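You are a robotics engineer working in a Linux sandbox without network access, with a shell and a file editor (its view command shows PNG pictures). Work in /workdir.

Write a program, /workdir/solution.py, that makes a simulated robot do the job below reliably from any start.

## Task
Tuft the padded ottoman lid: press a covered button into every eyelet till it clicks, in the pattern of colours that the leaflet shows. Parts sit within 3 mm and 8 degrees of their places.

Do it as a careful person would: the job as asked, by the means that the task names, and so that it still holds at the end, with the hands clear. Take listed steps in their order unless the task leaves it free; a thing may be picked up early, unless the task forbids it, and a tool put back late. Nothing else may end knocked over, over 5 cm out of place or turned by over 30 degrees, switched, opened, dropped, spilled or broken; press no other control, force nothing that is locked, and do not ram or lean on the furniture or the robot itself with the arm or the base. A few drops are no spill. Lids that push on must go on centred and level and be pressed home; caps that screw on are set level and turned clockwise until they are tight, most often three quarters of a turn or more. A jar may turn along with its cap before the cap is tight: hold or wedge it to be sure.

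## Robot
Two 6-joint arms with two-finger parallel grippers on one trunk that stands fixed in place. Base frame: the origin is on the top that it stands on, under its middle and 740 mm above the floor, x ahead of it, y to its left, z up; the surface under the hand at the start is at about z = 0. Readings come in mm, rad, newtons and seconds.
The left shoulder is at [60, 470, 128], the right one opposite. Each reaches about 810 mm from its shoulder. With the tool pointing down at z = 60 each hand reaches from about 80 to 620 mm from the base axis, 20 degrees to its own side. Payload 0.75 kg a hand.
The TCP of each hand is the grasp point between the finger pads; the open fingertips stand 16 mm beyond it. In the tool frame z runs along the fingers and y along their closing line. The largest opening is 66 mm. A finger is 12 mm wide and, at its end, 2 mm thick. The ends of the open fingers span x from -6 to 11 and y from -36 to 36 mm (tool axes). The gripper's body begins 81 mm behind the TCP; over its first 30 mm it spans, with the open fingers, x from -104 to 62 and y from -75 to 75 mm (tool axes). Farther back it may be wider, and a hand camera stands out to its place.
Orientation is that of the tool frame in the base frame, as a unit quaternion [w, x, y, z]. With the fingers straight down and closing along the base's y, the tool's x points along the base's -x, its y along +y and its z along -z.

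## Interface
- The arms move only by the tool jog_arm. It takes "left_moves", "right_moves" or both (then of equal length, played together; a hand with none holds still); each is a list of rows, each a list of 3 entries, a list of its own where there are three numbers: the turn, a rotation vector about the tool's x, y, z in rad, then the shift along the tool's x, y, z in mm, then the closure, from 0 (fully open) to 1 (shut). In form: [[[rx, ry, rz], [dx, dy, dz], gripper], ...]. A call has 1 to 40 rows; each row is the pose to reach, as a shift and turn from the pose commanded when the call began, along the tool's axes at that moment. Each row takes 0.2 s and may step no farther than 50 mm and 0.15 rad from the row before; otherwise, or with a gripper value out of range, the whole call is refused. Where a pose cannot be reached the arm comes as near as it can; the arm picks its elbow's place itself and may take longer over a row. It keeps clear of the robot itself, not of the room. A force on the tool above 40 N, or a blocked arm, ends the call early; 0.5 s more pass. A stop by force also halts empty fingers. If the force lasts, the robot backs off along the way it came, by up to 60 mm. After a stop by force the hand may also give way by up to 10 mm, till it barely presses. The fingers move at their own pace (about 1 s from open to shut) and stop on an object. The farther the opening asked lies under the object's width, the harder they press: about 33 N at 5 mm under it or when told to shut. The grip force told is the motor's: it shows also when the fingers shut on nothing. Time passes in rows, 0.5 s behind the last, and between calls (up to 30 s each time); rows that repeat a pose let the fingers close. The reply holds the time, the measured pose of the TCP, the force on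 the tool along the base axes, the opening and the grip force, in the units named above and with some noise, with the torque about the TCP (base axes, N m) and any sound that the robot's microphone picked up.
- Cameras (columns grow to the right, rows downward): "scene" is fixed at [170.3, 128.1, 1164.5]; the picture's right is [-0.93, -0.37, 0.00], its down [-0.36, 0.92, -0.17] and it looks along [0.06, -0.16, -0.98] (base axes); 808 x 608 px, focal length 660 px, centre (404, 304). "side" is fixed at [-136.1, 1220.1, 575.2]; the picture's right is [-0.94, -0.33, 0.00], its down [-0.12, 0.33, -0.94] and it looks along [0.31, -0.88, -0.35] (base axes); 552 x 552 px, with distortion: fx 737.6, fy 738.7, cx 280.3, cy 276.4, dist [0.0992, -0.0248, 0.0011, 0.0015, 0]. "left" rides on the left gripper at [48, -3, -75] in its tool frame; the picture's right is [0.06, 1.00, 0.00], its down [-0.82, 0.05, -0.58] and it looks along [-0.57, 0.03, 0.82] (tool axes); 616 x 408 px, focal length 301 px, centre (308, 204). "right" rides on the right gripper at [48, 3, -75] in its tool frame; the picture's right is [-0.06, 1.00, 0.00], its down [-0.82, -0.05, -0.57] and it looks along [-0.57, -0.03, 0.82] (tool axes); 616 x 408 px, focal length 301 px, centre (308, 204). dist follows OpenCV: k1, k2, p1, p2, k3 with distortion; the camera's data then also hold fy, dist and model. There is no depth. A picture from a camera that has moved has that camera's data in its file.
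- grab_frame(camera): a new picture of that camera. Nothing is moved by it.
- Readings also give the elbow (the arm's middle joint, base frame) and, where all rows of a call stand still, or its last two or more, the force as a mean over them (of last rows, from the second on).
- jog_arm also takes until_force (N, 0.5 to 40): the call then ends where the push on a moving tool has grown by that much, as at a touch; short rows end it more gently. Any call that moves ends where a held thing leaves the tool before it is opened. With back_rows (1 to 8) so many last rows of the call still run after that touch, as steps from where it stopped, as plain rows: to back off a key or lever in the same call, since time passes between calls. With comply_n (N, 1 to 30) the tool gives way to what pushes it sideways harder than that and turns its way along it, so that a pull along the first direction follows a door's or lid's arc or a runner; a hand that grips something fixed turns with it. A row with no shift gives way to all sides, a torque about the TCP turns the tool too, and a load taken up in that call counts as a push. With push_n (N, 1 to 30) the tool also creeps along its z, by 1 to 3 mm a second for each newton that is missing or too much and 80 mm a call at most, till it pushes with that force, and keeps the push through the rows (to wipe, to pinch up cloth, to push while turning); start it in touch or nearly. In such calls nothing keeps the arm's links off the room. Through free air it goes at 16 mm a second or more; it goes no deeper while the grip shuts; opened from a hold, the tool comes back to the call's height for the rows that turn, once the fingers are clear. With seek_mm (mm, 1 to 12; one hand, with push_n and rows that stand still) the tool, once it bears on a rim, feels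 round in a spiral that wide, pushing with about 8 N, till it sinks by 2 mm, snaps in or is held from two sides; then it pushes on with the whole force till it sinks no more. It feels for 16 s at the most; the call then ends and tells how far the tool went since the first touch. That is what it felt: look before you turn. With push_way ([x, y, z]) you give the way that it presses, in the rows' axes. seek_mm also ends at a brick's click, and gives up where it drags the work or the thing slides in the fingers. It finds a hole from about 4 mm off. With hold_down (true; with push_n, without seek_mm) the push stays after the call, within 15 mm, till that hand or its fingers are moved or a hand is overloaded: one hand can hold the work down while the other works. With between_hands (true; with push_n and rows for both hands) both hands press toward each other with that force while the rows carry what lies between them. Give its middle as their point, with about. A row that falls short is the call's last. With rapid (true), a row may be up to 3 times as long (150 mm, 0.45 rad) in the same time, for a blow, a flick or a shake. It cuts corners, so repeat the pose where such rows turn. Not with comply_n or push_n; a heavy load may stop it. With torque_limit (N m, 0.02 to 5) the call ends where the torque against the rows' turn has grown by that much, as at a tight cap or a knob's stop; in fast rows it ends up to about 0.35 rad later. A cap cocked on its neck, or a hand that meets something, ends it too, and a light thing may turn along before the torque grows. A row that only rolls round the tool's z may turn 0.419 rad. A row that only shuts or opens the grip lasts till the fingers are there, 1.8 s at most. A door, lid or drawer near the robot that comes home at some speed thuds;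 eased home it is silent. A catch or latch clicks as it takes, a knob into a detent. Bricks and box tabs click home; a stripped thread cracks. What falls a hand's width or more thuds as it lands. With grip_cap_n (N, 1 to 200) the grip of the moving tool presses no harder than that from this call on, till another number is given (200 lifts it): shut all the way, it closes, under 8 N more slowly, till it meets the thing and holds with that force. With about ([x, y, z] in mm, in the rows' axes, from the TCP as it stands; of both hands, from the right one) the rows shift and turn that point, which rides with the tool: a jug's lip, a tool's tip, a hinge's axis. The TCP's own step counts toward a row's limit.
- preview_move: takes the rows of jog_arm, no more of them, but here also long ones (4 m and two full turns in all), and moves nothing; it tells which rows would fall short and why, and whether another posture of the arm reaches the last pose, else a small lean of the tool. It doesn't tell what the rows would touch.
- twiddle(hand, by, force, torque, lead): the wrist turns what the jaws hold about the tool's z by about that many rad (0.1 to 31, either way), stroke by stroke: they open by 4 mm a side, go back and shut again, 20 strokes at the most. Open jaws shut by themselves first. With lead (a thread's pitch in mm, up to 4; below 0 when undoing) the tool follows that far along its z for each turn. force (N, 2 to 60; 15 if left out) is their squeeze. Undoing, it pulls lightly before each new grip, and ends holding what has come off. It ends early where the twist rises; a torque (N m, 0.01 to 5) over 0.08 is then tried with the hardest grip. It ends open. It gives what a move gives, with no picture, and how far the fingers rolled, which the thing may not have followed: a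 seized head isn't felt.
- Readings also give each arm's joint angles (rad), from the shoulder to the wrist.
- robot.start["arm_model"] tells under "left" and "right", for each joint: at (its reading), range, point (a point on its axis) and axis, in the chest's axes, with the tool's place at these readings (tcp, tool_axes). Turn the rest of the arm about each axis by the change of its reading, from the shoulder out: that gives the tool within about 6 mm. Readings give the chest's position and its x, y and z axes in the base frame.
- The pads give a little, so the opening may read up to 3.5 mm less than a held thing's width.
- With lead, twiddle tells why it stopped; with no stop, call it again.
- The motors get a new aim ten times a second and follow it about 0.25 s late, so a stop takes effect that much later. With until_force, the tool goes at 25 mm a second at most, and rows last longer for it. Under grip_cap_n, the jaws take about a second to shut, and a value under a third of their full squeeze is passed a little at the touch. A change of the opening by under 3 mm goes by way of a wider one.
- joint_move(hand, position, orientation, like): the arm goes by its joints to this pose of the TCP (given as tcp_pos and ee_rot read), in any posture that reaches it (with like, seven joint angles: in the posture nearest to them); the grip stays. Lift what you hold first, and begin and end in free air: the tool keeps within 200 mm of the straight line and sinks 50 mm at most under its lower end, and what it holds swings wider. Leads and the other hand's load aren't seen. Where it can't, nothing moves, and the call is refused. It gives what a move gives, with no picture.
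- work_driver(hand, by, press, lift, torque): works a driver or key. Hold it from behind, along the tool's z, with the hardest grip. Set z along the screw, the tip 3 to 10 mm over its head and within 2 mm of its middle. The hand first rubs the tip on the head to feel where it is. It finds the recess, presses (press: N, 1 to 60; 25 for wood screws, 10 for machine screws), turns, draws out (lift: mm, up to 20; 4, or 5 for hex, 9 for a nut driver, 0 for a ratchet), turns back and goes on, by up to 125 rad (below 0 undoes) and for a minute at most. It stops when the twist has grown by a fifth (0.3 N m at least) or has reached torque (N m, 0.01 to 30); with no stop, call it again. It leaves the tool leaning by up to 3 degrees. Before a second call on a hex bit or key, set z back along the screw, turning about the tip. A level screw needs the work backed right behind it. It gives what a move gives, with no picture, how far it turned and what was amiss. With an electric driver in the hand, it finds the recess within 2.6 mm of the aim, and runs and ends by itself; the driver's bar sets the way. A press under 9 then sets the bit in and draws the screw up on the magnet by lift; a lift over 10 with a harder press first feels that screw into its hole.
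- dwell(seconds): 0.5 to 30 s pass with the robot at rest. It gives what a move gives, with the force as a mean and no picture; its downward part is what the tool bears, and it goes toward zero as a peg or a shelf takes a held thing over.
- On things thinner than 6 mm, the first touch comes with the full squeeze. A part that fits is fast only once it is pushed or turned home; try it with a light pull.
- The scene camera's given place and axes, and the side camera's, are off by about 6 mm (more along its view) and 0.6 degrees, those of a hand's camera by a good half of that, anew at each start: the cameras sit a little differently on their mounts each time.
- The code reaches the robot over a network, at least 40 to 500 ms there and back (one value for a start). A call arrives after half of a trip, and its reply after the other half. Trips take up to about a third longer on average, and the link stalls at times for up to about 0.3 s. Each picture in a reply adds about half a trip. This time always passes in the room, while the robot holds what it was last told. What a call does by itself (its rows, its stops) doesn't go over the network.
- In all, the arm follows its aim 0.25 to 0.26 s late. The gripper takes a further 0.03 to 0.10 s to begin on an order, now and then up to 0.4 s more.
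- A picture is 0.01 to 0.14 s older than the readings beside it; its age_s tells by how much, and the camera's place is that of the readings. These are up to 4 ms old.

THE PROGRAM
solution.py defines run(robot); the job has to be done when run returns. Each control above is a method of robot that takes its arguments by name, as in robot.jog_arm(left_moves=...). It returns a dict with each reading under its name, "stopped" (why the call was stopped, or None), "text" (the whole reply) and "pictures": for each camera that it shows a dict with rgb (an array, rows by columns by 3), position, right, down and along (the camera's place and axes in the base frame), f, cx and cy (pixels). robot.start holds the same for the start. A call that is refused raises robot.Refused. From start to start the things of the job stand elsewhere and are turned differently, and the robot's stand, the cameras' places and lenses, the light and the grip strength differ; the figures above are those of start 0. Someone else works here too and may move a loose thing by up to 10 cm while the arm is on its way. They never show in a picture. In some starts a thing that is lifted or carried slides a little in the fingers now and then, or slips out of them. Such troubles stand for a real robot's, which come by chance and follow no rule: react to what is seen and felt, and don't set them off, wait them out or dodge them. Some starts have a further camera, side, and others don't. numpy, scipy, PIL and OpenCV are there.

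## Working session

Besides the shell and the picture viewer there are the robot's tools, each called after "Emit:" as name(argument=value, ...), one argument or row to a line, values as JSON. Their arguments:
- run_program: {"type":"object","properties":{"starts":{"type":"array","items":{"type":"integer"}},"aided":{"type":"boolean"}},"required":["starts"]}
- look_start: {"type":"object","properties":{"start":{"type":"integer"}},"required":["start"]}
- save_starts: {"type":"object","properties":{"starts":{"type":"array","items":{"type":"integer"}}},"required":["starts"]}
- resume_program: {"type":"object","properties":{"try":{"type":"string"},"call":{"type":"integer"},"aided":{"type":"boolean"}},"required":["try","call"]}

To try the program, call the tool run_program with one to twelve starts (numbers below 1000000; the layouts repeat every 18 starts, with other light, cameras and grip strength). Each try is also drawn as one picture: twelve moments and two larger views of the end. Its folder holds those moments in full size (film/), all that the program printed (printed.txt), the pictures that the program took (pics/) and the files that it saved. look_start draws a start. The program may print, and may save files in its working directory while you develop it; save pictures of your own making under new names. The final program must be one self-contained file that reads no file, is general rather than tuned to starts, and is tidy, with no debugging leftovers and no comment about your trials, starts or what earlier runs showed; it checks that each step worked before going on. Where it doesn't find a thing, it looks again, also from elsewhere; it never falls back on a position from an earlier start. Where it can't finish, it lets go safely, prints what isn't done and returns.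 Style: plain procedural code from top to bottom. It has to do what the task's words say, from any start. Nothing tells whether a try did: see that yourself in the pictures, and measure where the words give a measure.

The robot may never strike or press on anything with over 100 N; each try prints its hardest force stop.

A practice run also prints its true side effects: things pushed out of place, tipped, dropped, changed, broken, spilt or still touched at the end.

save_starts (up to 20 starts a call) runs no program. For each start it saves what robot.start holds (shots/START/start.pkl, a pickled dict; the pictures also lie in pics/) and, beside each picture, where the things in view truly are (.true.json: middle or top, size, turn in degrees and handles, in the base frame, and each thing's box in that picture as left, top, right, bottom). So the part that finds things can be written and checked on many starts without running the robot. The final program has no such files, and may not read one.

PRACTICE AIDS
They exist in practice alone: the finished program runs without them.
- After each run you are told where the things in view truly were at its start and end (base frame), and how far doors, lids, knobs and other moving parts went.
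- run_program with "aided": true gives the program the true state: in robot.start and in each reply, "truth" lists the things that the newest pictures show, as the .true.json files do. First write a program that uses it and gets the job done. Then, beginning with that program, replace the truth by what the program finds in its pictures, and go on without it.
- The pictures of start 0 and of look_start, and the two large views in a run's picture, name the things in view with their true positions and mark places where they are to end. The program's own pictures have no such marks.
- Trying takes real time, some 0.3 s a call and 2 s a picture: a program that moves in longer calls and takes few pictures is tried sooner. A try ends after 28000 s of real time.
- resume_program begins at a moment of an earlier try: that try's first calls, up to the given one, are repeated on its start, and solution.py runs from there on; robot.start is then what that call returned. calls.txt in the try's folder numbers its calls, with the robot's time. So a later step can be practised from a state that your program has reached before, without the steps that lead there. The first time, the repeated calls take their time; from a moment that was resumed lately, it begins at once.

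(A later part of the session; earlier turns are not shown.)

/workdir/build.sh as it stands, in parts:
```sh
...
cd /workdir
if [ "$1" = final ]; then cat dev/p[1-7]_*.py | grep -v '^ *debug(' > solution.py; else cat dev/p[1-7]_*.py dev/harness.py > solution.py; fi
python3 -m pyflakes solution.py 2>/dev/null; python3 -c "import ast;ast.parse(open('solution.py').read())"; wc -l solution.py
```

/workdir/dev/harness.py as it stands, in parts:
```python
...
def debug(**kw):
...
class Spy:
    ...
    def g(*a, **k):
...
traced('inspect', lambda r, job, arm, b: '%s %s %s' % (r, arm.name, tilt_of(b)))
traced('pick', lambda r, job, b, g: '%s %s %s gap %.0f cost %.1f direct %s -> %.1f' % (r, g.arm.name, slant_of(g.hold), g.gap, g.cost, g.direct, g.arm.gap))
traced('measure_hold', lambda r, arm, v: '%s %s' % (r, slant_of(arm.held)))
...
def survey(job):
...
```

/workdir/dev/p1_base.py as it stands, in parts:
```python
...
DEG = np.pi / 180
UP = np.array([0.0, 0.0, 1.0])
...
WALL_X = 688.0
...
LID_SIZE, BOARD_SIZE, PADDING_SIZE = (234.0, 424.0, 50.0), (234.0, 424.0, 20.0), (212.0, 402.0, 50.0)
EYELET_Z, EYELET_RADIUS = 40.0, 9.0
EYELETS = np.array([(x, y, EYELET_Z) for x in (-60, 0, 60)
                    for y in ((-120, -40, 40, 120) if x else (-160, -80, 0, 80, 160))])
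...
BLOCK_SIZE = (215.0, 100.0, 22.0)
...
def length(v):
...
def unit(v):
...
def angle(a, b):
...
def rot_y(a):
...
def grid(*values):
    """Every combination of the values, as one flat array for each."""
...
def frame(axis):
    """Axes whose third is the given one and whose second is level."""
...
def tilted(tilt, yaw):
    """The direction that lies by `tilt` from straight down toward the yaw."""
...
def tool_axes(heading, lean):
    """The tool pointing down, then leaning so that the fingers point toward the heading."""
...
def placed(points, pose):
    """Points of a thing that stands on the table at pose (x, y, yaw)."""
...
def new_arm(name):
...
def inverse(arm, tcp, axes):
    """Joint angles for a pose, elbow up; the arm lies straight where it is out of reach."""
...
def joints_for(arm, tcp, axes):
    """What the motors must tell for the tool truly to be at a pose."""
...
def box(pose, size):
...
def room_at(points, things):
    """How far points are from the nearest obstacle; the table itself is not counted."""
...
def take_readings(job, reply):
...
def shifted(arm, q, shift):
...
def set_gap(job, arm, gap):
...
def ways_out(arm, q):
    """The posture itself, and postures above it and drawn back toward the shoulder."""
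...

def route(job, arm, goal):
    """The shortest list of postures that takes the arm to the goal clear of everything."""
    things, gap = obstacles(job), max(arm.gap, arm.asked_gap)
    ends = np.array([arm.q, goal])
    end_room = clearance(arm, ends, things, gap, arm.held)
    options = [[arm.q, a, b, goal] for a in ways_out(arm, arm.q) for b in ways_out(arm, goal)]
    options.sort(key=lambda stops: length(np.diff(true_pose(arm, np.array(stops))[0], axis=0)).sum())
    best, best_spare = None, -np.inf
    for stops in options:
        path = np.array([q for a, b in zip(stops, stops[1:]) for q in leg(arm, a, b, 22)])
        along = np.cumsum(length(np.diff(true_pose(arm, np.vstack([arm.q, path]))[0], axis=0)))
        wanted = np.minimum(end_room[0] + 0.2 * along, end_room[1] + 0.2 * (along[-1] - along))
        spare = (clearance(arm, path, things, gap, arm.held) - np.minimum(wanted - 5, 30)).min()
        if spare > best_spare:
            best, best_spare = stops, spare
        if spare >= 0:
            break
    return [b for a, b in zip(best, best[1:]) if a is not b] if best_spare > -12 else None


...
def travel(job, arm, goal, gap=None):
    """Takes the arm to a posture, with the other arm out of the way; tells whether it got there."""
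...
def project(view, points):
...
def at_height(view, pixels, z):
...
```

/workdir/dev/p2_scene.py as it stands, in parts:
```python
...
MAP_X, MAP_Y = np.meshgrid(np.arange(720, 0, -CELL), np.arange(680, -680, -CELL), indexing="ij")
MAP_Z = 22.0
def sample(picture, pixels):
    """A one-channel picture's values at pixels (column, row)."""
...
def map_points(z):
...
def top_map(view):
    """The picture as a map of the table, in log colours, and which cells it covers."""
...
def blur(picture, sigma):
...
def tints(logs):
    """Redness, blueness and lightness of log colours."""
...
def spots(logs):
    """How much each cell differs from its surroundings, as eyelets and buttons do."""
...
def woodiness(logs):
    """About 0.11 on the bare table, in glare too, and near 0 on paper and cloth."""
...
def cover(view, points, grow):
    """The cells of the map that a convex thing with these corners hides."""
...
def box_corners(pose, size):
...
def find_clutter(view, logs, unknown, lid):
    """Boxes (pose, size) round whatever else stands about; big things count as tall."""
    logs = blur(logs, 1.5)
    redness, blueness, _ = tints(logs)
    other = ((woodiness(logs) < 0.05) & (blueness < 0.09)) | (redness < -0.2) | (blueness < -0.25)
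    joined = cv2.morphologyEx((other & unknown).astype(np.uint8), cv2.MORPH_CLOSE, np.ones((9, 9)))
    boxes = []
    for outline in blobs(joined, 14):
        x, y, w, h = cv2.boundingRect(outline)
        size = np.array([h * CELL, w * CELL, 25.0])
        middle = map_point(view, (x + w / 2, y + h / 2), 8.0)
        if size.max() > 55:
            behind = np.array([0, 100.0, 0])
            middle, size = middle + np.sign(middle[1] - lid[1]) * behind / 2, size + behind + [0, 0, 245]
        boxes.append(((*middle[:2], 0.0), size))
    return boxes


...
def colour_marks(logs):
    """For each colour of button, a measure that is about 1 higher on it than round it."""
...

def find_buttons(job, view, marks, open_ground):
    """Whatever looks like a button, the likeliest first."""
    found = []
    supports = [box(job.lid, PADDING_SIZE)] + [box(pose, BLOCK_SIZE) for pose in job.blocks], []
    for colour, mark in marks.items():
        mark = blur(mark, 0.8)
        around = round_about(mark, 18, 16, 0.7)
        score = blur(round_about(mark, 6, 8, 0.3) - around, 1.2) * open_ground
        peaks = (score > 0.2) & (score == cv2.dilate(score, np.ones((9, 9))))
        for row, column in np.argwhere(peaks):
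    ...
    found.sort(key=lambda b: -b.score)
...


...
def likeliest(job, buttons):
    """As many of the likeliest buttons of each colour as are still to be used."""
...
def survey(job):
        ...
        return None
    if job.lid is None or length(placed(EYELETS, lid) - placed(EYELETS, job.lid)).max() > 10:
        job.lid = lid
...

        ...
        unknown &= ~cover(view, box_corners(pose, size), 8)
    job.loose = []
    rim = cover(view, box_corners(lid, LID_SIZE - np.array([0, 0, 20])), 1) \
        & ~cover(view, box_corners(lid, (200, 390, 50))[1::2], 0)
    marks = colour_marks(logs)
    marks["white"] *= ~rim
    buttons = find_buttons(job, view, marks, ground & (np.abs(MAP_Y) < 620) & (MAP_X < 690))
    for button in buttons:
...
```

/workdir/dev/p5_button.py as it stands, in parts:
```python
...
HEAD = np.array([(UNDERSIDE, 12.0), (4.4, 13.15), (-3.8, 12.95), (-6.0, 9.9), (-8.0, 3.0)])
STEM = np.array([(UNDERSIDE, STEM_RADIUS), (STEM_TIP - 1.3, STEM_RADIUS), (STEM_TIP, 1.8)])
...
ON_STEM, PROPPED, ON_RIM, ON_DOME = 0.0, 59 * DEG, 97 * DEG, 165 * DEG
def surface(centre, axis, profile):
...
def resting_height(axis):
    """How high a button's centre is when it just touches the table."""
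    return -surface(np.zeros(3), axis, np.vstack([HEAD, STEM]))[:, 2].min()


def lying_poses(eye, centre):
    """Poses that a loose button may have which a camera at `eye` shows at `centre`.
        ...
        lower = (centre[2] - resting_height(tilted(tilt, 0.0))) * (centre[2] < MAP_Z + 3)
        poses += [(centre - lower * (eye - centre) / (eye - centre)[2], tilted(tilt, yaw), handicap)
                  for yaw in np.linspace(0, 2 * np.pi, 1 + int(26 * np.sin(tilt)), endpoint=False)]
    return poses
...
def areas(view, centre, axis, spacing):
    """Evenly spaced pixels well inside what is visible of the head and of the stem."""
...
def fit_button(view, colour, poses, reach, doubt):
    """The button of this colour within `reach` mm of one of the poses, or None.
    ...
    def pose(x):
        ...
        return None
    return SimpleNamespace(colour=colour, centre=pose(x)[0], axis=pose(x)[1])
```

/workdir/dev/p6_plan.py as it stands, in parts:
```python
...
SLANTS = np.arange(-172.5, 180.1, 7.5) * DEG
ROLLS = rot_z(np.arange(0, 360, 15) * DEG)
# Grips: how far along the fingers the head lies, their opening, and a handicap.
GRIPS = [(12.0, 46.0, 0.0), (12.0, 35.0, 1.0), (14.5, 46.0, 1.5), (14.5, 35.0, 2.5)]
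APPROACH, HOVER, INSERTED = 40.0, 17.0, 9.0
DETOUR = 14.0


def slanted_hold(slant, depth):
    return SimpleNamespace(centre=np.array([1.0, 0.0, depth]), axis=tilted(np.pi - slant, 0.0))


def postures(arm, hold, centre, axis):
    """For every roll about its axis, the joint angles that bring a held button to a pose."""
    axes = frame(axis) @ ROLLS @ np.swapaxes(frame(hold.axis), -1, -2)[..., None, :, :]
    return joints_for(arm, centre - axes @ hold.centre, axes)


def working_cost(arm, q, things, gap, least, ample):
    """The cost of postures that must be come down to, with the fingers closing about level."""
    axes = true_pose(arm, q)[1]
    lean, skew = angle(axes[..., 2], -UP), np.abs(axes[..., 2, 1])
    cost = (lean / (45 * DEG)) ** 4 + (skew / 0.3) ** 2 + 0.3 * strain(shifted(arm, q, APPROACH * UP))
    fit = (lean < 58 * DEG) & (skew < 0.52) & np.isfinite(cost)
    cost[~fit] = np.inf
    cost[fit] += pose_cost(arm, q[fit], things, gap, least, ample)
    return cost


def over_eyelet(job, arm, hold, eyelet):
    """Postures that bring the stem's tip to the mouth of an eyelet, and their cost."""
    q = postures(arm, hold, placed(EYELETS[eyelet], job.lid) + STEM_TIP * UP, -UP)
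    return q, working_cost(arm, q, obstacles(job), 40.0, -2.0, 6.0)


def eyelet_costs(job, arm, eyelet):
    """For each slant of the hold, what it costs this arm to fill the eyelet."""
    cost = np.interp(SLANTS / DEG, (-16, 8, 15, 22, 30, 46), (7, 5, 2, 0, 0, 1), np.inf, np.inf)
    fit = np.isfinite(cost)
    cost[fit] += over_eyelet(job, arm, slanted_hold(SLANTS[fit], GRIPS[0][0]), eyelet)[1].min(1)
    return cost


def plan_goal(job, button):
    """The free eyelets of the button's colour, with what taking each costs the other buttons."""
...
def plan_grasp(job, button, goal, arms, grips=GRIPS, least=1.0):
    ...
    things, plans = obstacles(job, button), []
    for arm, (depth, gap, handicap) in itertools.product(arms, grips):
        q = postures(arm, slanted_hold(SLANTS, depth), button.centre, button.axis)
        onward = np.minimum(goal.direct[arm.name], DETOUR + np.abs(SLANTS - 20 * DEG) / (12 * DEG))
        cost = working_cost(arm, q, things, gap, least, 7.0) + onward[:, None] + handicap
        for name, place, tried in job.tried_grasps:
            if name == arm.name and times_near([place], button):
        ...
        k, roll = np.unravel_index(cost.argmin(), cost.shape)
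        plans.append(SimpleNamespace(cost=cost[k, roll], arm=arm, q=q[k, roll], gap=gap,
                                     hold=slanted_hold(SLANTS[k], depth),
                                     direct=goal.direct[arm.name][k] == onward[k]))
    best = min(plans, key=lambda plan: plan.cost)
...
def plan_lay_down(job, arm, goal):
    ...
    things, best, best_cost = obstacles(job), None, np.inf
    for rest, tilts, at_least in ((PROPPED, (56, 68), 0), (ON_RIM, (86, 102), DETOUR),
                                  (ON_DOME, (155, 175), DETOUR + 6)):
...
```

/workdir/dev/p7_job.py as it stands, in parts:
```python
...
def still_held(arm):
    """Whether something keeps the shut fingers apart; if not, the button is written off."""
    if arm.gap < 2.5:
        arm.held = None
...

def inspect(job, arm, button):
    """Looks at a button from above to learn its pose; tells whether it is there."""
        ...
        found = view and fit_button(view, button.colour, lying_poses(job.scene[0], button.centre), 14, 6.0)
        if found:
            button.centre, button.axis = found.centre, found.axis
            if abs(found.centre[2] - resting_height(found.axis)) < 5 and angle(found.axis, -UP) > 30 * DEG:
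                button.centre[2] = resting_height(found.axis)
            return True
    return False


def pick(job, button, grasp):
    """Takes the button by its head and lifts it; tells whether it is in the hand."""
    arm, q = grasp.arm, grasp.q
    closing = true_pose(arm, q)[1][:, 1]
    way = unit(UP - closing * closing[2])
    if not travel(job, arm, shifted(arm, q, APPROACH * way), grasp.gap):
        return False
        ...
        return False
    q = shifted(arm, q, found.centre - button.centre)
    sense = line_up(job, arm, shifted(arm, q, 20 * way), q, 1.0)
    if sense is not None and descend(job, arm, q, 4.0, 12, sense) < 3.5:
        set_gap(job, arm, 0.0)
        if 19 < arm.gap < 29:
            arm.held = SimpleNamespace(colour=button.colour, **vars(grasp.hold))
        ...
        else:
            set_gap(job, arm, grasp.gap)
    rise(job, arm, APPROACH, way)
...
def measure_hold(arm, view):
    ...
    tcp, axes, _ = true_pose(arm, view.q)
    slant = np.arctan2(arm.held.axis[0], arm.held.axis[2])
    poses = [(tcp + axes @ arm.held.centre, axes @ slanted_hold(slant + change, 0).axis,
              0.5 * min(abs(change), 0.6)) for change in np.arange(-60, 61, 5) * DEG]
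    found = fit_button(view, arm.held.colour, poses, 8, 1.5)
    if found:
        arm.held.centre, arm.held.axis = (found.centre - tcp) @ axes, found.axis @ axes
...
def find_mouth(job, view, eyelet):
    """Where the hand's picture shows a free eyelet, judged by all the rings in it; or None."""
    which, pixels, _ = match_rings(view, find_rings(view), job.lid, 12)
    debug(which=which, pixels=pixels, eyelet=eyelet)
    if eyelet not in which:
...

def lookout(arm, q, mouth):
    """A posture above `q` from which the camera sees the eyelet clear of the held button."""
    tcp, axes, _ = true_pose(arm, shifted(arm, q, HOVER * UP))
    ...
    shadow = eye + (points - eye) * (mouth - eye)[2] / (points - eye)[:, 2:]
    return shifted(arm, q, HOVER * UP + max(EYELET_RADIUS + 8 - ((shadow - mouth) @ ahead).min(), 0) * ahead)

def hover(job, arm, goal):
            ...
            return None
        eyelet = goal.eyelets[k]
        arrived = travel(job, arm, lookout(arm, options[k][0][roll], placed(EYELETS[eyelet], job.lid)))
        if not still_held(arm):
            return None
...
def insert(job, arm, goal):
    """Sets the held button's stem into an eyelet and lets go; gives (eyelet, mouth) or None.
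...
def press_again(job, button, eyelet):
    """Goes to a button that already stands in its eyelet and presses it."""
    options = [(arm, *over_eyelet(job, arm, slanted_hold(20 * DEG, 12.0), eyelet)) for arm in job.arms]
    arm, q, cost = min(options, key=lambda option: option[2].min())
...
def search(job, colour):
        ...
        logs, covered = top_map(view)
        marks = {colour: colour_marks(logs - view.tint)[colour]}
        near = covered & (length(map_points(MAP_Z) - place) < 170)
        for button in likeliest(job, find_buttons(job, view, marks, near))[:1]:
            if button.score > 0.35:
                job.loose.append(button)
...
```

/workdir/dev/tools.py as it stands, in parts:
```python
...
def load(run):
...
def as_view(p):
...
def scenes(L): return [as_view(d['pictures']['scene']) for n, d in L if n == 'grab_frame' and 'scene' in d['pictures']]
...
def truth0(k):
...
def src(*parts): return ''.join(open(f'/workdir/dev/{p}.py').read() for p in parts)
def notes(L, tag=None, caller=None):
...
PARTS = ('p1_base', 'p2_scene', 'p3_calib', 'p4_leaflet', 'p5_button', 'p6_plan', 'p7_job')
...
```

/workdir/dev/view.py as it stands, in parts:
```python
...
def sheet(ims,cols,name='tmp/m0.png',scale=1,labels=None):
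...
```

View /workdir/tmp/m1.png

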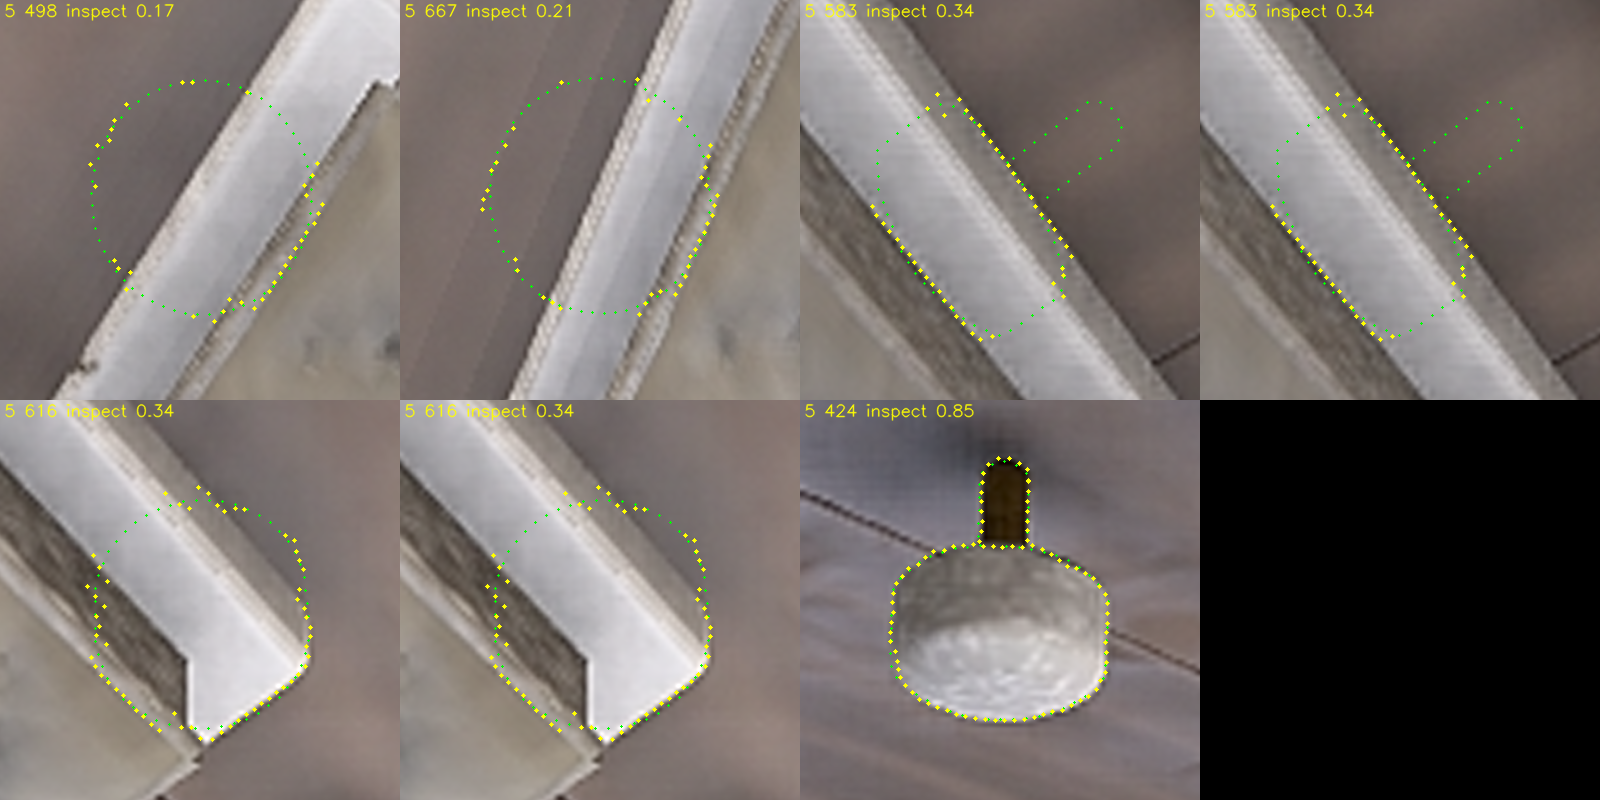

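View /workdir/tmp/m0.png

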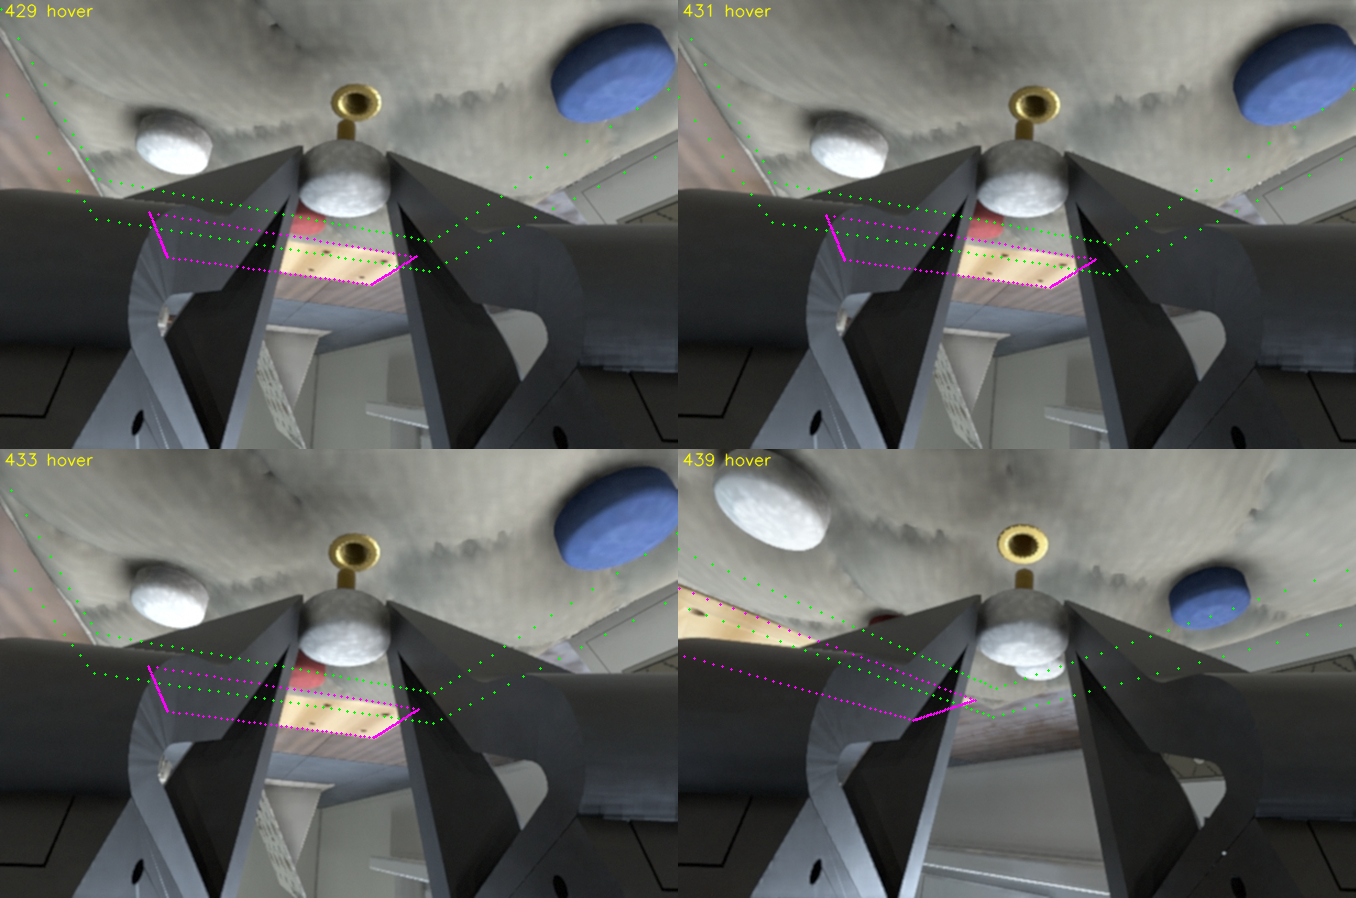

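```bash
cd /workdir && cp -r dev bak/dev_c && python3 - <<'E'
import re
def sub(f,a,b,n=1):
    s=open('dev/'+f).read(); assert s.count(a)>=1,(f,a); open('dev/'+f,'w').write(s.replace(a,b,n))
# ---- routes
sub('p1_base.py','''def route(job, arm, goal):''','''def hubs(arm, roll):
    """Postures high over the open table, for a way round something."""
    swing = arm.sign * np.array([-30, 0, 25, 50, 70]) * DEG
    tcp = arm.shoulder + np.c_[320 * np.cos(swing), 320 * np.sin(swing), np.full(5, 170)]
    return list(inverse(arm, tcp, tool_axes(swing, 0.0)) + [0, 0, 0, 0, 0, roll])


def route(job, arm, goal):''')
sub('p1_base.py','''    options = [[arm.q, a, b, goal] for a in ways_out(arm, arm.q) for b in ways_out(arm, goal)]
''','''    outs, ins = ways_out(arm, arm.q), ways_out(arm, goal)
    options = [[arm.q, a, b, goal] for a in outs for b in ins]
    options += [[arm.q, a, hub, b, goal]
                for hub in hubs(arm, ends[:, 5].mean()) for a in outs[::2] for b in ins[::2]]
''')
# ---- scene
sub('p2_scene.py','''def find_buttons(job, view, marks, open_ground):
    """Whatever looks like a button, the likeliest first."""
    found = []
''','''def find_buttons(job, view, logs, open_ground):
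    """Whatever looks like a button, the likeliest first; the lid's white board is left out."""
    found, marks = [], colour_marks(logs)
    marks["white"] *= (~cover(view, box_corners(job.lid, (*LID_SIZE[:2], 30)), 1)
                       | cover(view, box_corners(job.lid, (200, 390, 50))[1::2], 0))
''')
sub('p2_scene.py','''    job.loose = []
    rim = cover(view, box_corners(lid, LID_SIZE - np.array([0, 0, 20])), 1) \\
        & ~cover(view, box_corners(lid, (200, 390, 50))[1::2], 0)
    marks = colour_marks(logs)
    marks["white"] *= ~rim
    buttons = find_buttons(job, view, marks, ground''','''    buttons = find_buttons(job, view, logs, ground''')
sub('p2_scene.py','''job.lid)).max() > 10:''','''job.lid)).max() > 18:''')
# ---- button
sub('p5_button.py','''    """How high a button's centre is when it just touches the table."""
    return -surface(np.zeros(3), axis, np.vstack([HEAD, STEM]))[:, 2].min()''','''    """How high a button's centre is when it rests on the table; the top of its dome gives."""
    return -surface(np.zeros(3), axis, np.vstack([HEAD[:-1], STEM]))[:, 2].min()''')
sub('p5_button.py','''    return SimpleNamespace(colour=colour, centre=pose(x)[0], axis=pose(x)[1])''','''    brass = sample(looks[1], areas(view, *pose(x), scale)[1])
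    return SimpleNamespace(centre=pose(x)[0], axis=pose(x)[1],
                           stemless=len(brass) > 25 and brass.mean() < 0.15)''')
# ---- plan
s=open('dev/p6_plan.py').read()
a=s.index('# Grips: how far'); b=s.index('def working_cost')
s=s[:a]+'''APPROACH, HOVER, INSERTED = 40.0, 17.0, 9.0
DETOUR = 14.0  # the cost of laying a button down to take it again


def slanted_hold(slant, depth=12.0, along=0.0):
    """The hold by the point that lies so far along the button's axis, so deep in the fingers."""
    axis = tilted(np.pi - slant, 0.0)
    return SimpleNamespace(centre=np.array([1.0, 0.0, depth]) - along * axis, axis=axis)


def slanted_grip(slants, depth, along, **more):
    return SimpleNamespace(holds=slanted_hold(slants, depth, along), **more,
                           detour=DETOUR + angle(tilted(slants, 0.0), tilted(20 * DEG, 0.0)) / (12 * DEG))


def edge_grip():
    """Pinches the top of a lying head from back and front, which needs no room beside it."""
    askew, side, dip = grid(np.arange(-30, 31, 15) * DEG, (-1, 1), np.arange(0, 31, 15) * DEG)
    holds = SimpleNamespace(axis=unit(np.c_[np.tan(askew), side, np.tan(dip)]),
                            centre=np.c_[1 + 0 * dip, 0 * dip, 21 - 5 * np.sin(dip)])
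    return SimpleNamespace(holds=holds, gap=30.0, width=12.0, handicap=3.0,
                           detour=DETOUR + 6 + (askew ** 2 + dip ** 2) / (25 * DEG) ** 2)


# A grip is a family of holds, with the fingers' opening before and after they shut. Only a
# button that is held by its rim can go into an eyelet.
RIM = 24.0
GRIPS = [slanted_grip(SLANTS, depth, 0.0, gap=gap, width=RIM, handicap=handicap)
         for depth, gap, handicap in ((12, 46, 0), (12, 35, 1), (14.5, 46, 1.5), (14.5, 35, 2.5))]
GRIPS += [slanted_grip(SLANTS[np.abs(SLANTS) > 110 * DEG], 12, 17.0, gap=22, width=6.5, handicap=1.0),
          edge_grip()]


def postures(arm, hold, centre, axis):
    """For every roll about its axis, the joint angles that bring a held button to a pose."""
    axes = frame(axis) @ ROLLS @ np.swapaxes(frame(hold.axis), -1, -2)[..., None, :, :]
    return joints_for(arm, centre - (axes @ hold.centre[..., None, :, None])[..., 0], axes)


'''+s[b:]
open('dev/p6_plan.py','w').write(s)
sub('p6_plan.py','slanted_hold(SLANTS[fit], GRIPS[0][0])','slanted_hold(SLANTS[fit])')
sub('p6_plan.py','''    for arm, (depth, gap, handicap) in itertools.product(arms, grips):
        q = postures(arm, slanted_hold(SLANTS, depth), button.centre, button.axis)
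        onward = np.minimum(goal.direct[arm.name], DETOUR + np.abs(SLANTS - 20 * DEG) / (12 * DEG))
        cost = working_cost(arm, q, things, gap, least, 7.0) + onward[:, None] + handicap
''','''    for arm, grip in itertools.product(arms, grips):
        q = postures(arm, grip.holds, button.centre, button.axis)
        onward = np.minimum(goal.direct[arm.name] if grip.width == RIM else np.inf, grip.detour)
        cost = working_cost(arm, q, things, grip.gap, least, 7.0) + onward[:, None] + grip.handicap
''')
sub('p6_plan.py','''        plans.append(SimpleNamespace(cost=cost[k, roll], arm=arm, q=q[k, roll], gap=gap,
                                     hold=slanted_hold(SLANTS[k], depth),
                                     direct=goal.direct[arm.name][k] == onward[k]))''','''        plans.append(SimpleNamespace(
            cost=cost[k, roll], arm=arm, q=q[k, roll], grip=grip, direct=onward[k] < grip.detour[k],
            hold=SimpleNamespace(centre=grip.holds.centre[k], axis=grip.holds.axis[k])))''')
sub('p6_plan.py','(ON_RIM, (86, 102), DETOUR)','(ON_RIM, (86, 102, 115), DETOUR)')
# ---- job
sub('p7_job.py','arm.gap < 2.5','arm.gap < 1.5')
sub('p7_job.py','''        if found:
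            button.centre, button.axis = found.centre, found.axis
            if abs(found.centre[2] - resting_height(found.axis)) < 5 and angle(found.axis, -UP) > 30 * DEG:
                button.centre[2] = resting_height(found.axis)
            return True
    return False
''','''        lying = found and angle(found.axis, -UP) > 30 * DEG
        if found and not (lying and found.stemless):
            button.centre, button.axis = found.centre, found.axis
            height = ground_under(job, found.centre) + resting_height(found.axis)
            if lying and found.centre[2] < height + 5:
                button.centre = at_height(view, project(view, found.centre), height)
            return True
    return False
''')
sub('p7_job.py','''def inspect(job, arm, button):''','''def ground_under(job, point):
    """The height of the table, block or lid below a point."""
    tops = [(job.lid, PADDING_SIZE, EYELET_Z + 2)] + [(p, BLOCK_SIZE, BLOCK_SIZE[2]) for p in job.blocks]
    return max(top * (room_at(point * [1, 1, 0], ([box(pose, size)], [])) < -2) for pose, size, top in tops)


def inspect(job, arm, button):''')
sub('p7_job.py','''    """Takes the button by its head and lifts it; tells whether it is in the hand."""
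    arm, q = grasp.arm, grasp.q''','''    """Takes the button and lifts it; tells whether it is in the hand."""
    arm, q, grip = grasp.arm, grasp.q, grasp.grip''')
sub('p7_job.py','APPROACH * way), grasp.gap):','APPROACH * way), 46.0):')
sub('p7_job.py','''    q = shifted(arm, q, found.centre - button.centre)
''','''    q, arm.asked_gap = shifted(arm, q, found.centre - button.centre), grip.gap
''')
sub('p7_job.py','if 19 < arm.gap < 29:','if abs(arm.gap - grip.width) < 5:')
sub('p7_job.py','set_gap(job, arm, grasp.gap)','set_gap(job, arm, grip.gap)')
sub('p7_job.py','''    slant = np.arctan2(arm.held.axis[0], arm.held.axis[2])
    poses = [(tcp + axes @ arm.held.centre, axes @ slanted_hold(slant + change, 0).axis,
              0.5 * min(abs(change), 0.6)) for change in np.arange(-60, 61, 5) * DEG]
    found = fit_button(view, arm.held.colour, poses, 8, 1.5)
''','''    centre = tcp + axes @ arm.held.centre
    swung = [(centre, axes @ rot_y(change) @ arm.held.axis, 0.5 * min(abs(change), 0.6))
             for change in np.arange(-60, 61, 5) * DEG]
    cocked = [(centre, axis, 0) for tilt in np.arange(0, 181, 15) * DEG for axis in all_round(tilt)]
    found = (fit_button(view, arm.held.colour, swung, 8, 1.5)
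             or fit_button(view, arm.held.colour, cocked, 10, 3.0))
''')
sub('p5_button.py','''def lying_poses(eye, centre):''','''def all_round(tilt):
    """Evenly spread directions that all have this tilt."""
    return tilted(tilt, np.linspace(0, 2 * np.pi, 1 + int(26 * np.sin(tilt)), endpoint=False))


def lying_poses(eye, centre):''')
sub('p5_button.py','''        poses += [(centre - lower * (eye - centre) / (eye - centre)[2], tilted(tilt, yaw), handicap)
                  for yaw in np.linspace(0, 2 * np.pi, 1 + int(26 * np.sin(tilt)), endpoint=False)]''','''        poses += [(centre - lower * (eye - centre) / (eye - centre)[2], axis, handicap)
                  for axis in all_round(tilt)]''')
sub('p7_job.py','job.lid, 12)\n    debug(which','job.lid, 24)\n    debug(which')
sub('p7_job.py','''def lookout(arm, q, mouth):
    """A posture above `q` from which the camera sees the eyelet clear of the held button."""''','''def lookout(arm, q, mouth, margin):
    """A posture above `q` from which the camera sees the eyelet clear of the held button."""''')
sub('p7_job.py','''    return shifted(arm, q, HOVER * UP + max(EYELET_RADIUS + 8 - ((shadow - mouth) @ ahead).min(), 0) * ahead)''','''    hidden = EYELET_RADIUS + margin - ((shadow - mouth) @ ahead).min()
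    return shifted(arm, q, HOVER * UP + max(hidden, 0) * ahead)''')
sub('p7_job.py','''        eyelet = goal.eyelets[k]
        arrived = travel(job, arm, lookout(arm, options[k][0][roll], placed(EYELETS[eyelet], job.lid)))
''','''        eyelet, q = goal.eyelets[k], options[k][0][roll]
        margin = 9 + 6 * (attempt % 2)
        arrived = travel(job, arm, lookout(arm, q, placed(EYELETS[eyelet], job.lid), margin))
''')
sub('p7_job.py','slanted_hold(20 * DEG, 12.0)','slanted_hold(20 * DEG)')
sub('p7_job.py','''        marks = {colour: colour_marks(logs - view.tint)[colour]}
        near = covered & (length(map_points(MAP_Z) - place) < 170)
        for button in likeliest(job, find_buttons(job, view, marks, near))[:1]:
            if button.score > 0.35:''','''        near = covered & (length(map_points(MAP_Z) - place) < 170)
        for button in likeliest(job, find_buttons(job, view, logs - view.tint, near)):
            if button.colour == colour and button.score > 0.35:''')
sub('harness.py',"g.gap, g.cost","g.grip.gap, g.cost")
E
cat > tmp/t26.py <<'E'
# all scene pictures: clutter masks
import sys; sys.path.insert(0,'/workdir/dev')
from tools import *
exec(src(*PARTS))
def blank(): return SimpleNamespace(robot=None,arms=[new_arm("left"),new_arm("right")],scene=None,lid=None,pattern=None,loose=[],seated=np.zeros(13,bool),clicked=False,empty_places=[],hard_places=[],tried_grasps=[])
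def get(k):
    if k<18:
        L=load('00[78]_start%d'%k); v=scenes(L)[-1]; r=[d for n,d in L if n in('jog_arm','joint_move')][-1]
    else:
        r=pickle.load(open(f'shots/{k}/start.pkl','rb')); v=as_view(r['pictures']['scene'])
    job=blank(); take_readings(job,r)
    global take_picture
    take_picture=lambda job,name: v
    return job,v,survey(job)
if __name__=='__main__':
  for k in list(range(18))+list(range(198,216))+[221,239]:
    job,v,ok=get(k)
    if not ok: print(k,'FAIL'); continue
    T=[t for t in truth0(k) if t['name']=='covered button']; lid=[t for t in truth0(k) if 'lid' in t['name']][0]; off=job.lid[:2]-lid['centre'][:2]
    false=[(b.colour[0],b.centre[:2].round().tolist(),round(float(b.score),2)) for b in job.loose if min(length(b.centre[:2]-off-t['centre'][:2]) for t in T)>20]
    print(k,k%18,'blocks',len(job.blocks),'n',len(job.loose),'false',false,'tall',' '.join('[x%d..%d y%d..%d]'%(p[0]-s[0]/2,p[0]+s[0]/2,p[1]-s[1]/2,p[1]+s[1]/2) for p,s in job.clutter if s[2]>50 and abs(p[1])-s[1]/2<470 and p[0]<690))
E
export OMP_NUM_THREADS=1 OPENBLAS_NUM_THREADS=1; python3 tmp/t26.py
```

```text
0 0 blocks 2 n 13 false [] tall 
1 1 blocks 2 n 13 false [] tall [x520..638 y435..765]
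2 2 blocks 2 n 13 false [] tall 
3 3 blocks 2 n 13 false [] tall 
4 4 blocks 2 n 13 false [] tall 
5 5 blocks 2 n 13 false [] tall [x520..720 y313..785]
6 6 blocks 2 n 13 false [] tall 
7 7 blocks 2 n 13 false [] tall 
8 8 blocks 2 n 13 false [] tall 
9 9 blocks 2 n 13 false [] tall 
10 10 blocks 2 n 13 false [] tall 
11 11 blocks 2 n 13 false [] tall [x525..723 y412..624]
12 12 blocks 2 n 13 false [] tall 
13 13 blocks 2 n 13 false [] tall 
14 14 blocks 2 n 13 false [] tall [x521..725 y429..785]
15 15 blocks 2 n 13 false [] tall [x521..721 y437..789]
16 16 blocks 2 n 13 false [] tall 
17 17 blocks 2 n 13 false [] tall 
198 0 blocks 1 n 13 false [('w', [228.0, 548.0], 0.34), ('w', [190.0, 530.0], 0.33)] tall [x296..340 y447..605]
199 1 blocks 1 n 9 false [] tall [x515..729 y426..650]
200 2 blocks 0 n 13 false [('w', [18.0, 54.0], 0.59), ('b', [8.0, -176.0], 0.52)] tall 
201 3 blocks 1 n 13 false [('w', [232.0, 192.0], 1.34), ('w', [242.0, -172.0], 1.34), ('w', [552.0, 322.0], 1.28), ('w', [632.0, 278.0], 1.18), ('w', [154.0, 298.0], 1.18), ('b', [142.0, -272.0], 1.07), ('b', [276.0, -234.0], 0.94), ('b', [534.0, 280.0], 0.91), ('r', [186.0, 8.0], 0.83), ('r', [122.0, -330.0], 0.78), ('r', [254.0, 16.0], 0.75), ('w', [56.0, 18.0], 0.48), ('w', [228.0, 476.0], 0.3)] tall [x381..465 y293..465]
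202 4 blocks 1 n 13 false [('w', [522.0, 254.0], 1.45), ('w', [112.0, 264.0], 1.33), ('w', [264.0, 396.0], 1.25), ('w', [456.0, 394.0], 1.24), ('b', [130.0, -220.0], 0.99), ('w', [236.0, -208.0], 0.96), ('b', [186.0, -174.0], 0.95), ('b', [288.0, -446.0], 0.88), ('r', [200.0, 410.0], 0.74), ('r', [348.0, 388.0], 0.68), ('w', [232.0, 183.0], 0.64)] tall [x342..452 y-460..-258]
203 5 blocks 1 n 13 false [('w', [10.0, 76.0], 0.43), ('w', [230.0, -516.0], 0.34), ('w', [38.0, 50.0], 0.27), ('w', [368.0, 206.0], 0.24), ('w', [259.0, 141.0], 0.22)] tall 
204 6 blocks 1 n 9 false [('w', [140.0, -202.0], 1.23), ('w', [572.0, 298.0], 1.22), ('w', [298.0, -478.0], 1.06), ('b', [194.0, 102.0], 0.91), ('b', [486.0, -346.0], 0.9), ('r', [192.0, 206.0], 0.88), ('r', [184.0, 2.0], 0.87), ('r', [158.0, 316.0], 0.85)] tall 
205 7 blocks 1 n 12 false [('w', [330.0, -428.0], 0.31), ('w', [245.0, 185.0], 0.24), ('w', [243.0, -187.0], 0.21)] tall [x228..276 y-430..-252]
206 8 blocks 3 n 10 false [('w', [138.0, -384.0], 0.22)] tall [x517..721 y343..787]
207 9 blocks 1 n 9 false [('w', [620.0, 166.0], 1.36), ('w', [506.0, 326.0], 1.36), ('w', [168.0, 378.0], 1.13), ('w', [198.0, 270.0], 1.11), ('b', [420.0, -386.0], 0.97), ('b', [478.0, -168.0], 0.95), ('r', [490.0, 394.0], 0.94), ('b', [454.0, 184.0], 0.91), ('r', [462.0, -50.0], 0.83)] tall [x321..405 y110..286]
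208 10 blocks 1 n 13 false [('w', [52.0, -38.0], 0.39), ('w', [171.0, -339.0], 0.37), ('w', [189.0, -305.0], 0.35), ('w', [20.0, -68.0], 0.32)] tall [x525..727 y468..784]
209 11 blocks 2 n 13 false [('w', [243.0, -270.0], 0.25)] tall [x220..362 y436..644] [x514..684 y369..539]
210 12 blocks 2 n 8 false [] tall [x155..181 y453..625]
211 13 blocks 0 n 11 false [('w', [58.0, 4.0], 0.46), ('w', [256.0, 237.0], 0.31)] tall [x202..246 y-379..-187]
212 14 blocks 1 n 13 false [('w', [265.0, -246.0], 0.3), ('w', [380.0, -248.0], 0.21)] tall [x235..305 y205..399] [x515..727 y440..782]
213 15 blocks 0 n 12 false [('w', [150.0, 582.0], 0.45), ('w', [182.0, 606.0], 0.4), ('w', [248.0, 163.0], 0.3), ('w', [172.0, -562.0], 0.29), ('w', [430.0, 9.0], 0.2)] tall [x218..252 y-432..-270] [x214..264 y239..435] [x492..726 y218..784]
214 16 blocks 1 n 10 false [('b', [8.0, 216.0], 0.51), ('w', [58.0, -14.0], 0.29), ('w', [58.0, 18.0], 0.23)] tall [x245..313 y-461..-261]
215 17 blocks 1 n 2 false [('b', [524.0, -264.0], 1.05), ('w', [260.0, 14.0], 0.24)] tall [x-1..228 y-376..475] [x198..722 y-633..-281] [x1..721 y217..783]
221 5 blocks 0 n 9 false [] tall [x240..306 y-468..-264] [x376..440 y293..441]
239 5 blocks 0 n 10 false [('w', [450.0, -248.0], 0.61), ('w', [676.0, -184.0], 0.37), ('w', [258.0, 200.0], 0.23), ('w', [130.0, 384.0], 0.22)] tall [x244..308 y269..475] [x343..455 y-442..-256]
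```

```bash
cd /workdir && cat > tmp/t27.py <<'E'
import sys; sys.path.insert(0,'/workdir/dev'); sys.path.insert(0,'/workdir/tmp')
import t26
from t26 import *
ims=[];lab=[]
orig=t26.find_clutter
def spy(view,logs,unknown,lid):
    global D; D=(view,logs,unknown,lid); return orig(view,logs,unknown,lid)
t26.find_clutter=spy
for k in map(int,sys.argv[1:]):
    job,v,ok=get(k); view,logs,unknown,lid=D
    im=u8(255*((np.exp(top_map(v)[0])-4)/255).clip(0,1)**.8)
    l=blur(logs,1.5); r,b,g=tints(l)
    other=((woodiness(l) < 0.05) & (b < 0.09)) | (r < -0.2) | (b < -0.25)
    sp=spots(logs)
    m=np.stack([other&unknown,(sp>.12)&unknown,(sp>.2)&unknown],-1)*255
    ims.append(np.hstack([im[:,:300],u8(m)[:,:300]]).copy()); lab.append(str(k))
sheet(ims,3,'tmp/m0.png',.9,lab)
E
python3 tmp/t27.py 5 206 209 213 215 11 14 199 4
```

```text
(no output)
```

View /workdir/tmp/m0.png

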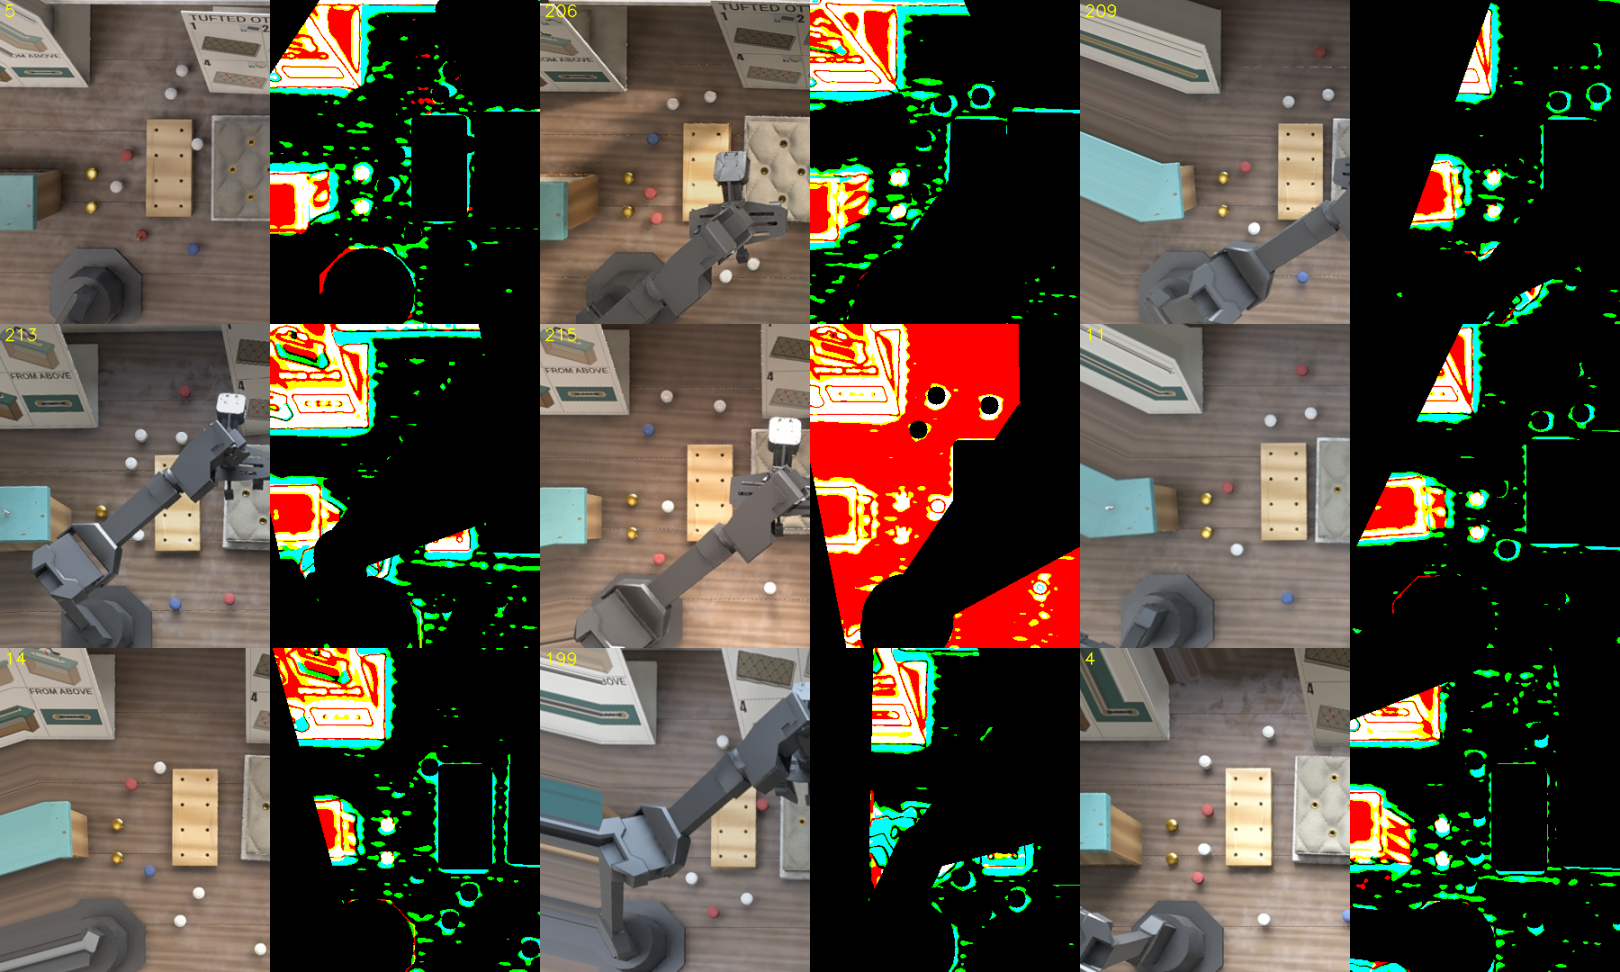

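```bash
cd /workdir && cat > tmp/sub.py <<'E'
def sub(f,a,b,n=1):
    s=open('/workdir/dev/'+f).read(); assert s.count(a)>=1,(f,a); open('/workdir/dev/'+f,'w').write(s.replace(a,b,n))
E
python3 - <<'E'
import sys; sys.path.insert(0,'/workdir/tmp')
from sub import sub
sub('p2_scene.py','''    logs = blur(logs, 1.5)
    redness, blueness, _ = tints(logs)
    other = ((woodiness(logs) < 0.05) & (blueness < 0.09)) | (redness < -0.2) | (blueness < -0.25)
    joined = cv2.morphologyEx((other & unknown).astype(np.uint8), cv2.MORPH_CLOSE, np.ones((9, 9)))
''','''    outlined = cv2.dilate(spots(logs), np.ones((13, 13))) > 0.2
    logs = blur(logs, 1.5)
    redness, blueness, _ = tints(logs)
    other = ((woodiness(logs) < 0.04) & (blueness < 0.09)) | (redness < -0.2) | (blueness < -0.25)
    other &= outlined & unknown & (MAP_X < WALL_X - 20)
    joined = cv2.morphologyEx(other.astype(np.uint8), cv2.MORPH_CLOSE, np.ones((7, 7)))
''')
sub('p2_scene.py','''        if size.max() > 55:
            behind = np.array([0, 100.0, 0])
''','''        if size[:2].min() > 30 and size[:2].max() > 70:
            behind = np.array([0, 100.0, 0])
''')
E
cat > tmp/t28.py <<'E'
# re-survey all logged scene pictures of runs: tall boxes, missing/false buttons
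import sys; sys.path.insert(0,'/workdir/dev')
from tools import *
exec(src(*PARTS))
for run in sys.argv[1:]:
    L=load(run); S=scenes(L); N=notes(L,'survey'); G=[d for n,d in L if n=='grab_frame' and 'scene' in d['pictures']]
    out=set(); bad=[]
    for v,s,g in list(zip(S,N,G))[1::2]:
        job=s.job; take_picture=lambda job,name: v
        if not survey(job): bad.append((s.n,'FAIL')); continue
        for p,z in job.clutter:
            if z[2]>50 and abs(p[1])-z[1]/2<600: out.add('[x%d..%d y%d..%d]'%tuple(np.round(np.array([p[0]-z[0]/2,p[0]+z[0]/2,p[1]-z[1]/2,p[1]+z[1]/2])/20)*20))
            elif z[2]<50 and abs(p[1])<520 and p[0]>30: out.add('(%d,%d)'%tuple(np.round(np.array(p[:2])/20)*20))
        T=[t for t in g.get('truth',[]) if t['name']=='covered button' and t['centre'][2]<35]
        miss=[t['centre'] for t in T if not any(length(b.centre[:2]-t['centre'][:2])<22 for b in job.loose)]
        if miss: bad.append((s.n,miss))
    print(run,' '.join(sorted(out)),'missing',bad[:3])
E
export OMP_NUM_THREADS=1 OPENBLAS_NUM_THREADS=1; (python3 tmp/t28.py 013_start{0,1,2,5} > tmp/o1.txt &  python3 tmp/t28.py 013_start{10,12,13,16} > tmp/o2.txt; wait); cat tmp/o1.txt tmp/o2.txt; sed -i 's/<470 and p\[0\]<690/<600/' tmp/t26.py; python3 tmp/t26.py | head -18 | cut -c1-120
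```

```text
013_start0 (260,480) (340,480) [x520..680 y480..740] [x520..680 y480..760] missing []
013_start1 (260,440) (320,440) (340,440) [x200..360 y500..780] [x520..640 y440..760] missing []
013_start2 (260,480) (320,480) [x240..380 y560..780] [x520..680 y480..780] [x520..680 y500..780] missing []
013_start5 (260,480) (320,480) (400,240) [x200..320 y560..780] [x200..340 y540..780] [x200..340 y560..780] [x500..660 y480..780] [x520..660 y480..780] missing []
013_start10 (260,480) (340,480) (380,460) (440,420) [x260..400 y560..780] [x260..400 y580..780] [x520..680 y480..780] [x520..680 y500..780] [x640..680 y540..740] missing [(651, [[408.0, 243.0, 10.0]])]
013_start12 (260,480) (320,480) [x240..400 y560..780] [x520..680 y480..780] [x520..680 y500..780] missing []
013_start13 (160,-520) [x520..680 y540..780] missing []
013_start16 (240,480) (320,480) [x220..360 y540..780] [x220..360 y560..780] [x520..660 y480..780] missing []
0 0 blocks 2 n 13 false [] tall [x529..671 y477..741]
1 1 blocks 2 n 13 false [] tall [x199..359 y501..785] [x520..636 y435..761]
2 2 blocks 2 n 13 false [] tall [x255..401 y559..787] [x530..672 y490..786]
3 3 blocks 2 n 13 false [] tall [x247..397 y553..787] [x526..672 y486..786]
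4 4 blocks 2 n 13 false [] tall [x242..408 y554..788] [x522..640 y488..788]
5 5 blocks 2 n 13 false [] tall [x199..335 y553..787] [x522..666 y484..786]
6 6 blocks 2 n 13 false [] tall [x518..670 y492..714]
7 7 blocks 2 n 13 false [] tall [x249..391 y565..783] [x510..672 y493..783]
8 8 blocks 2 n 13 false [] tall [x191..329 y560..756] [x515..625 y492..754]
9 9 blocks 2 n 13 false [] tall [x191..327 y563..783] [x518..594 y483..691]
10 10 blocks 2 n 13 false [] tall [x266..402 y584..784] [x524..672 y502..784]
11 11 blocks 2 n 13 false [] tall [x240..382 y473..759] [x525..669 y414..624]
12 12 blocks 2 n 13 false [] tall [x255..401 y551..787] [x533..673 y486..786]
13 13 blocks 2 n 13 false [] tall [x508..672 y538..788]
14 14 blocks 2 n 13 false [] tall [x249..385 y495..683] [x521..671 y429..759]
15 15 blocks 2 n 13 false [] tall [x184..328 y532..790] [x522..666 y470..790]
16 16 blocks 2 n 13 false [] tall [x218..350 y562..786] [x507..669 y502..786]
17 17 blocks 2 n 13 false [] tall [x266..422 y549..783] [x545..673 y479..783]
```

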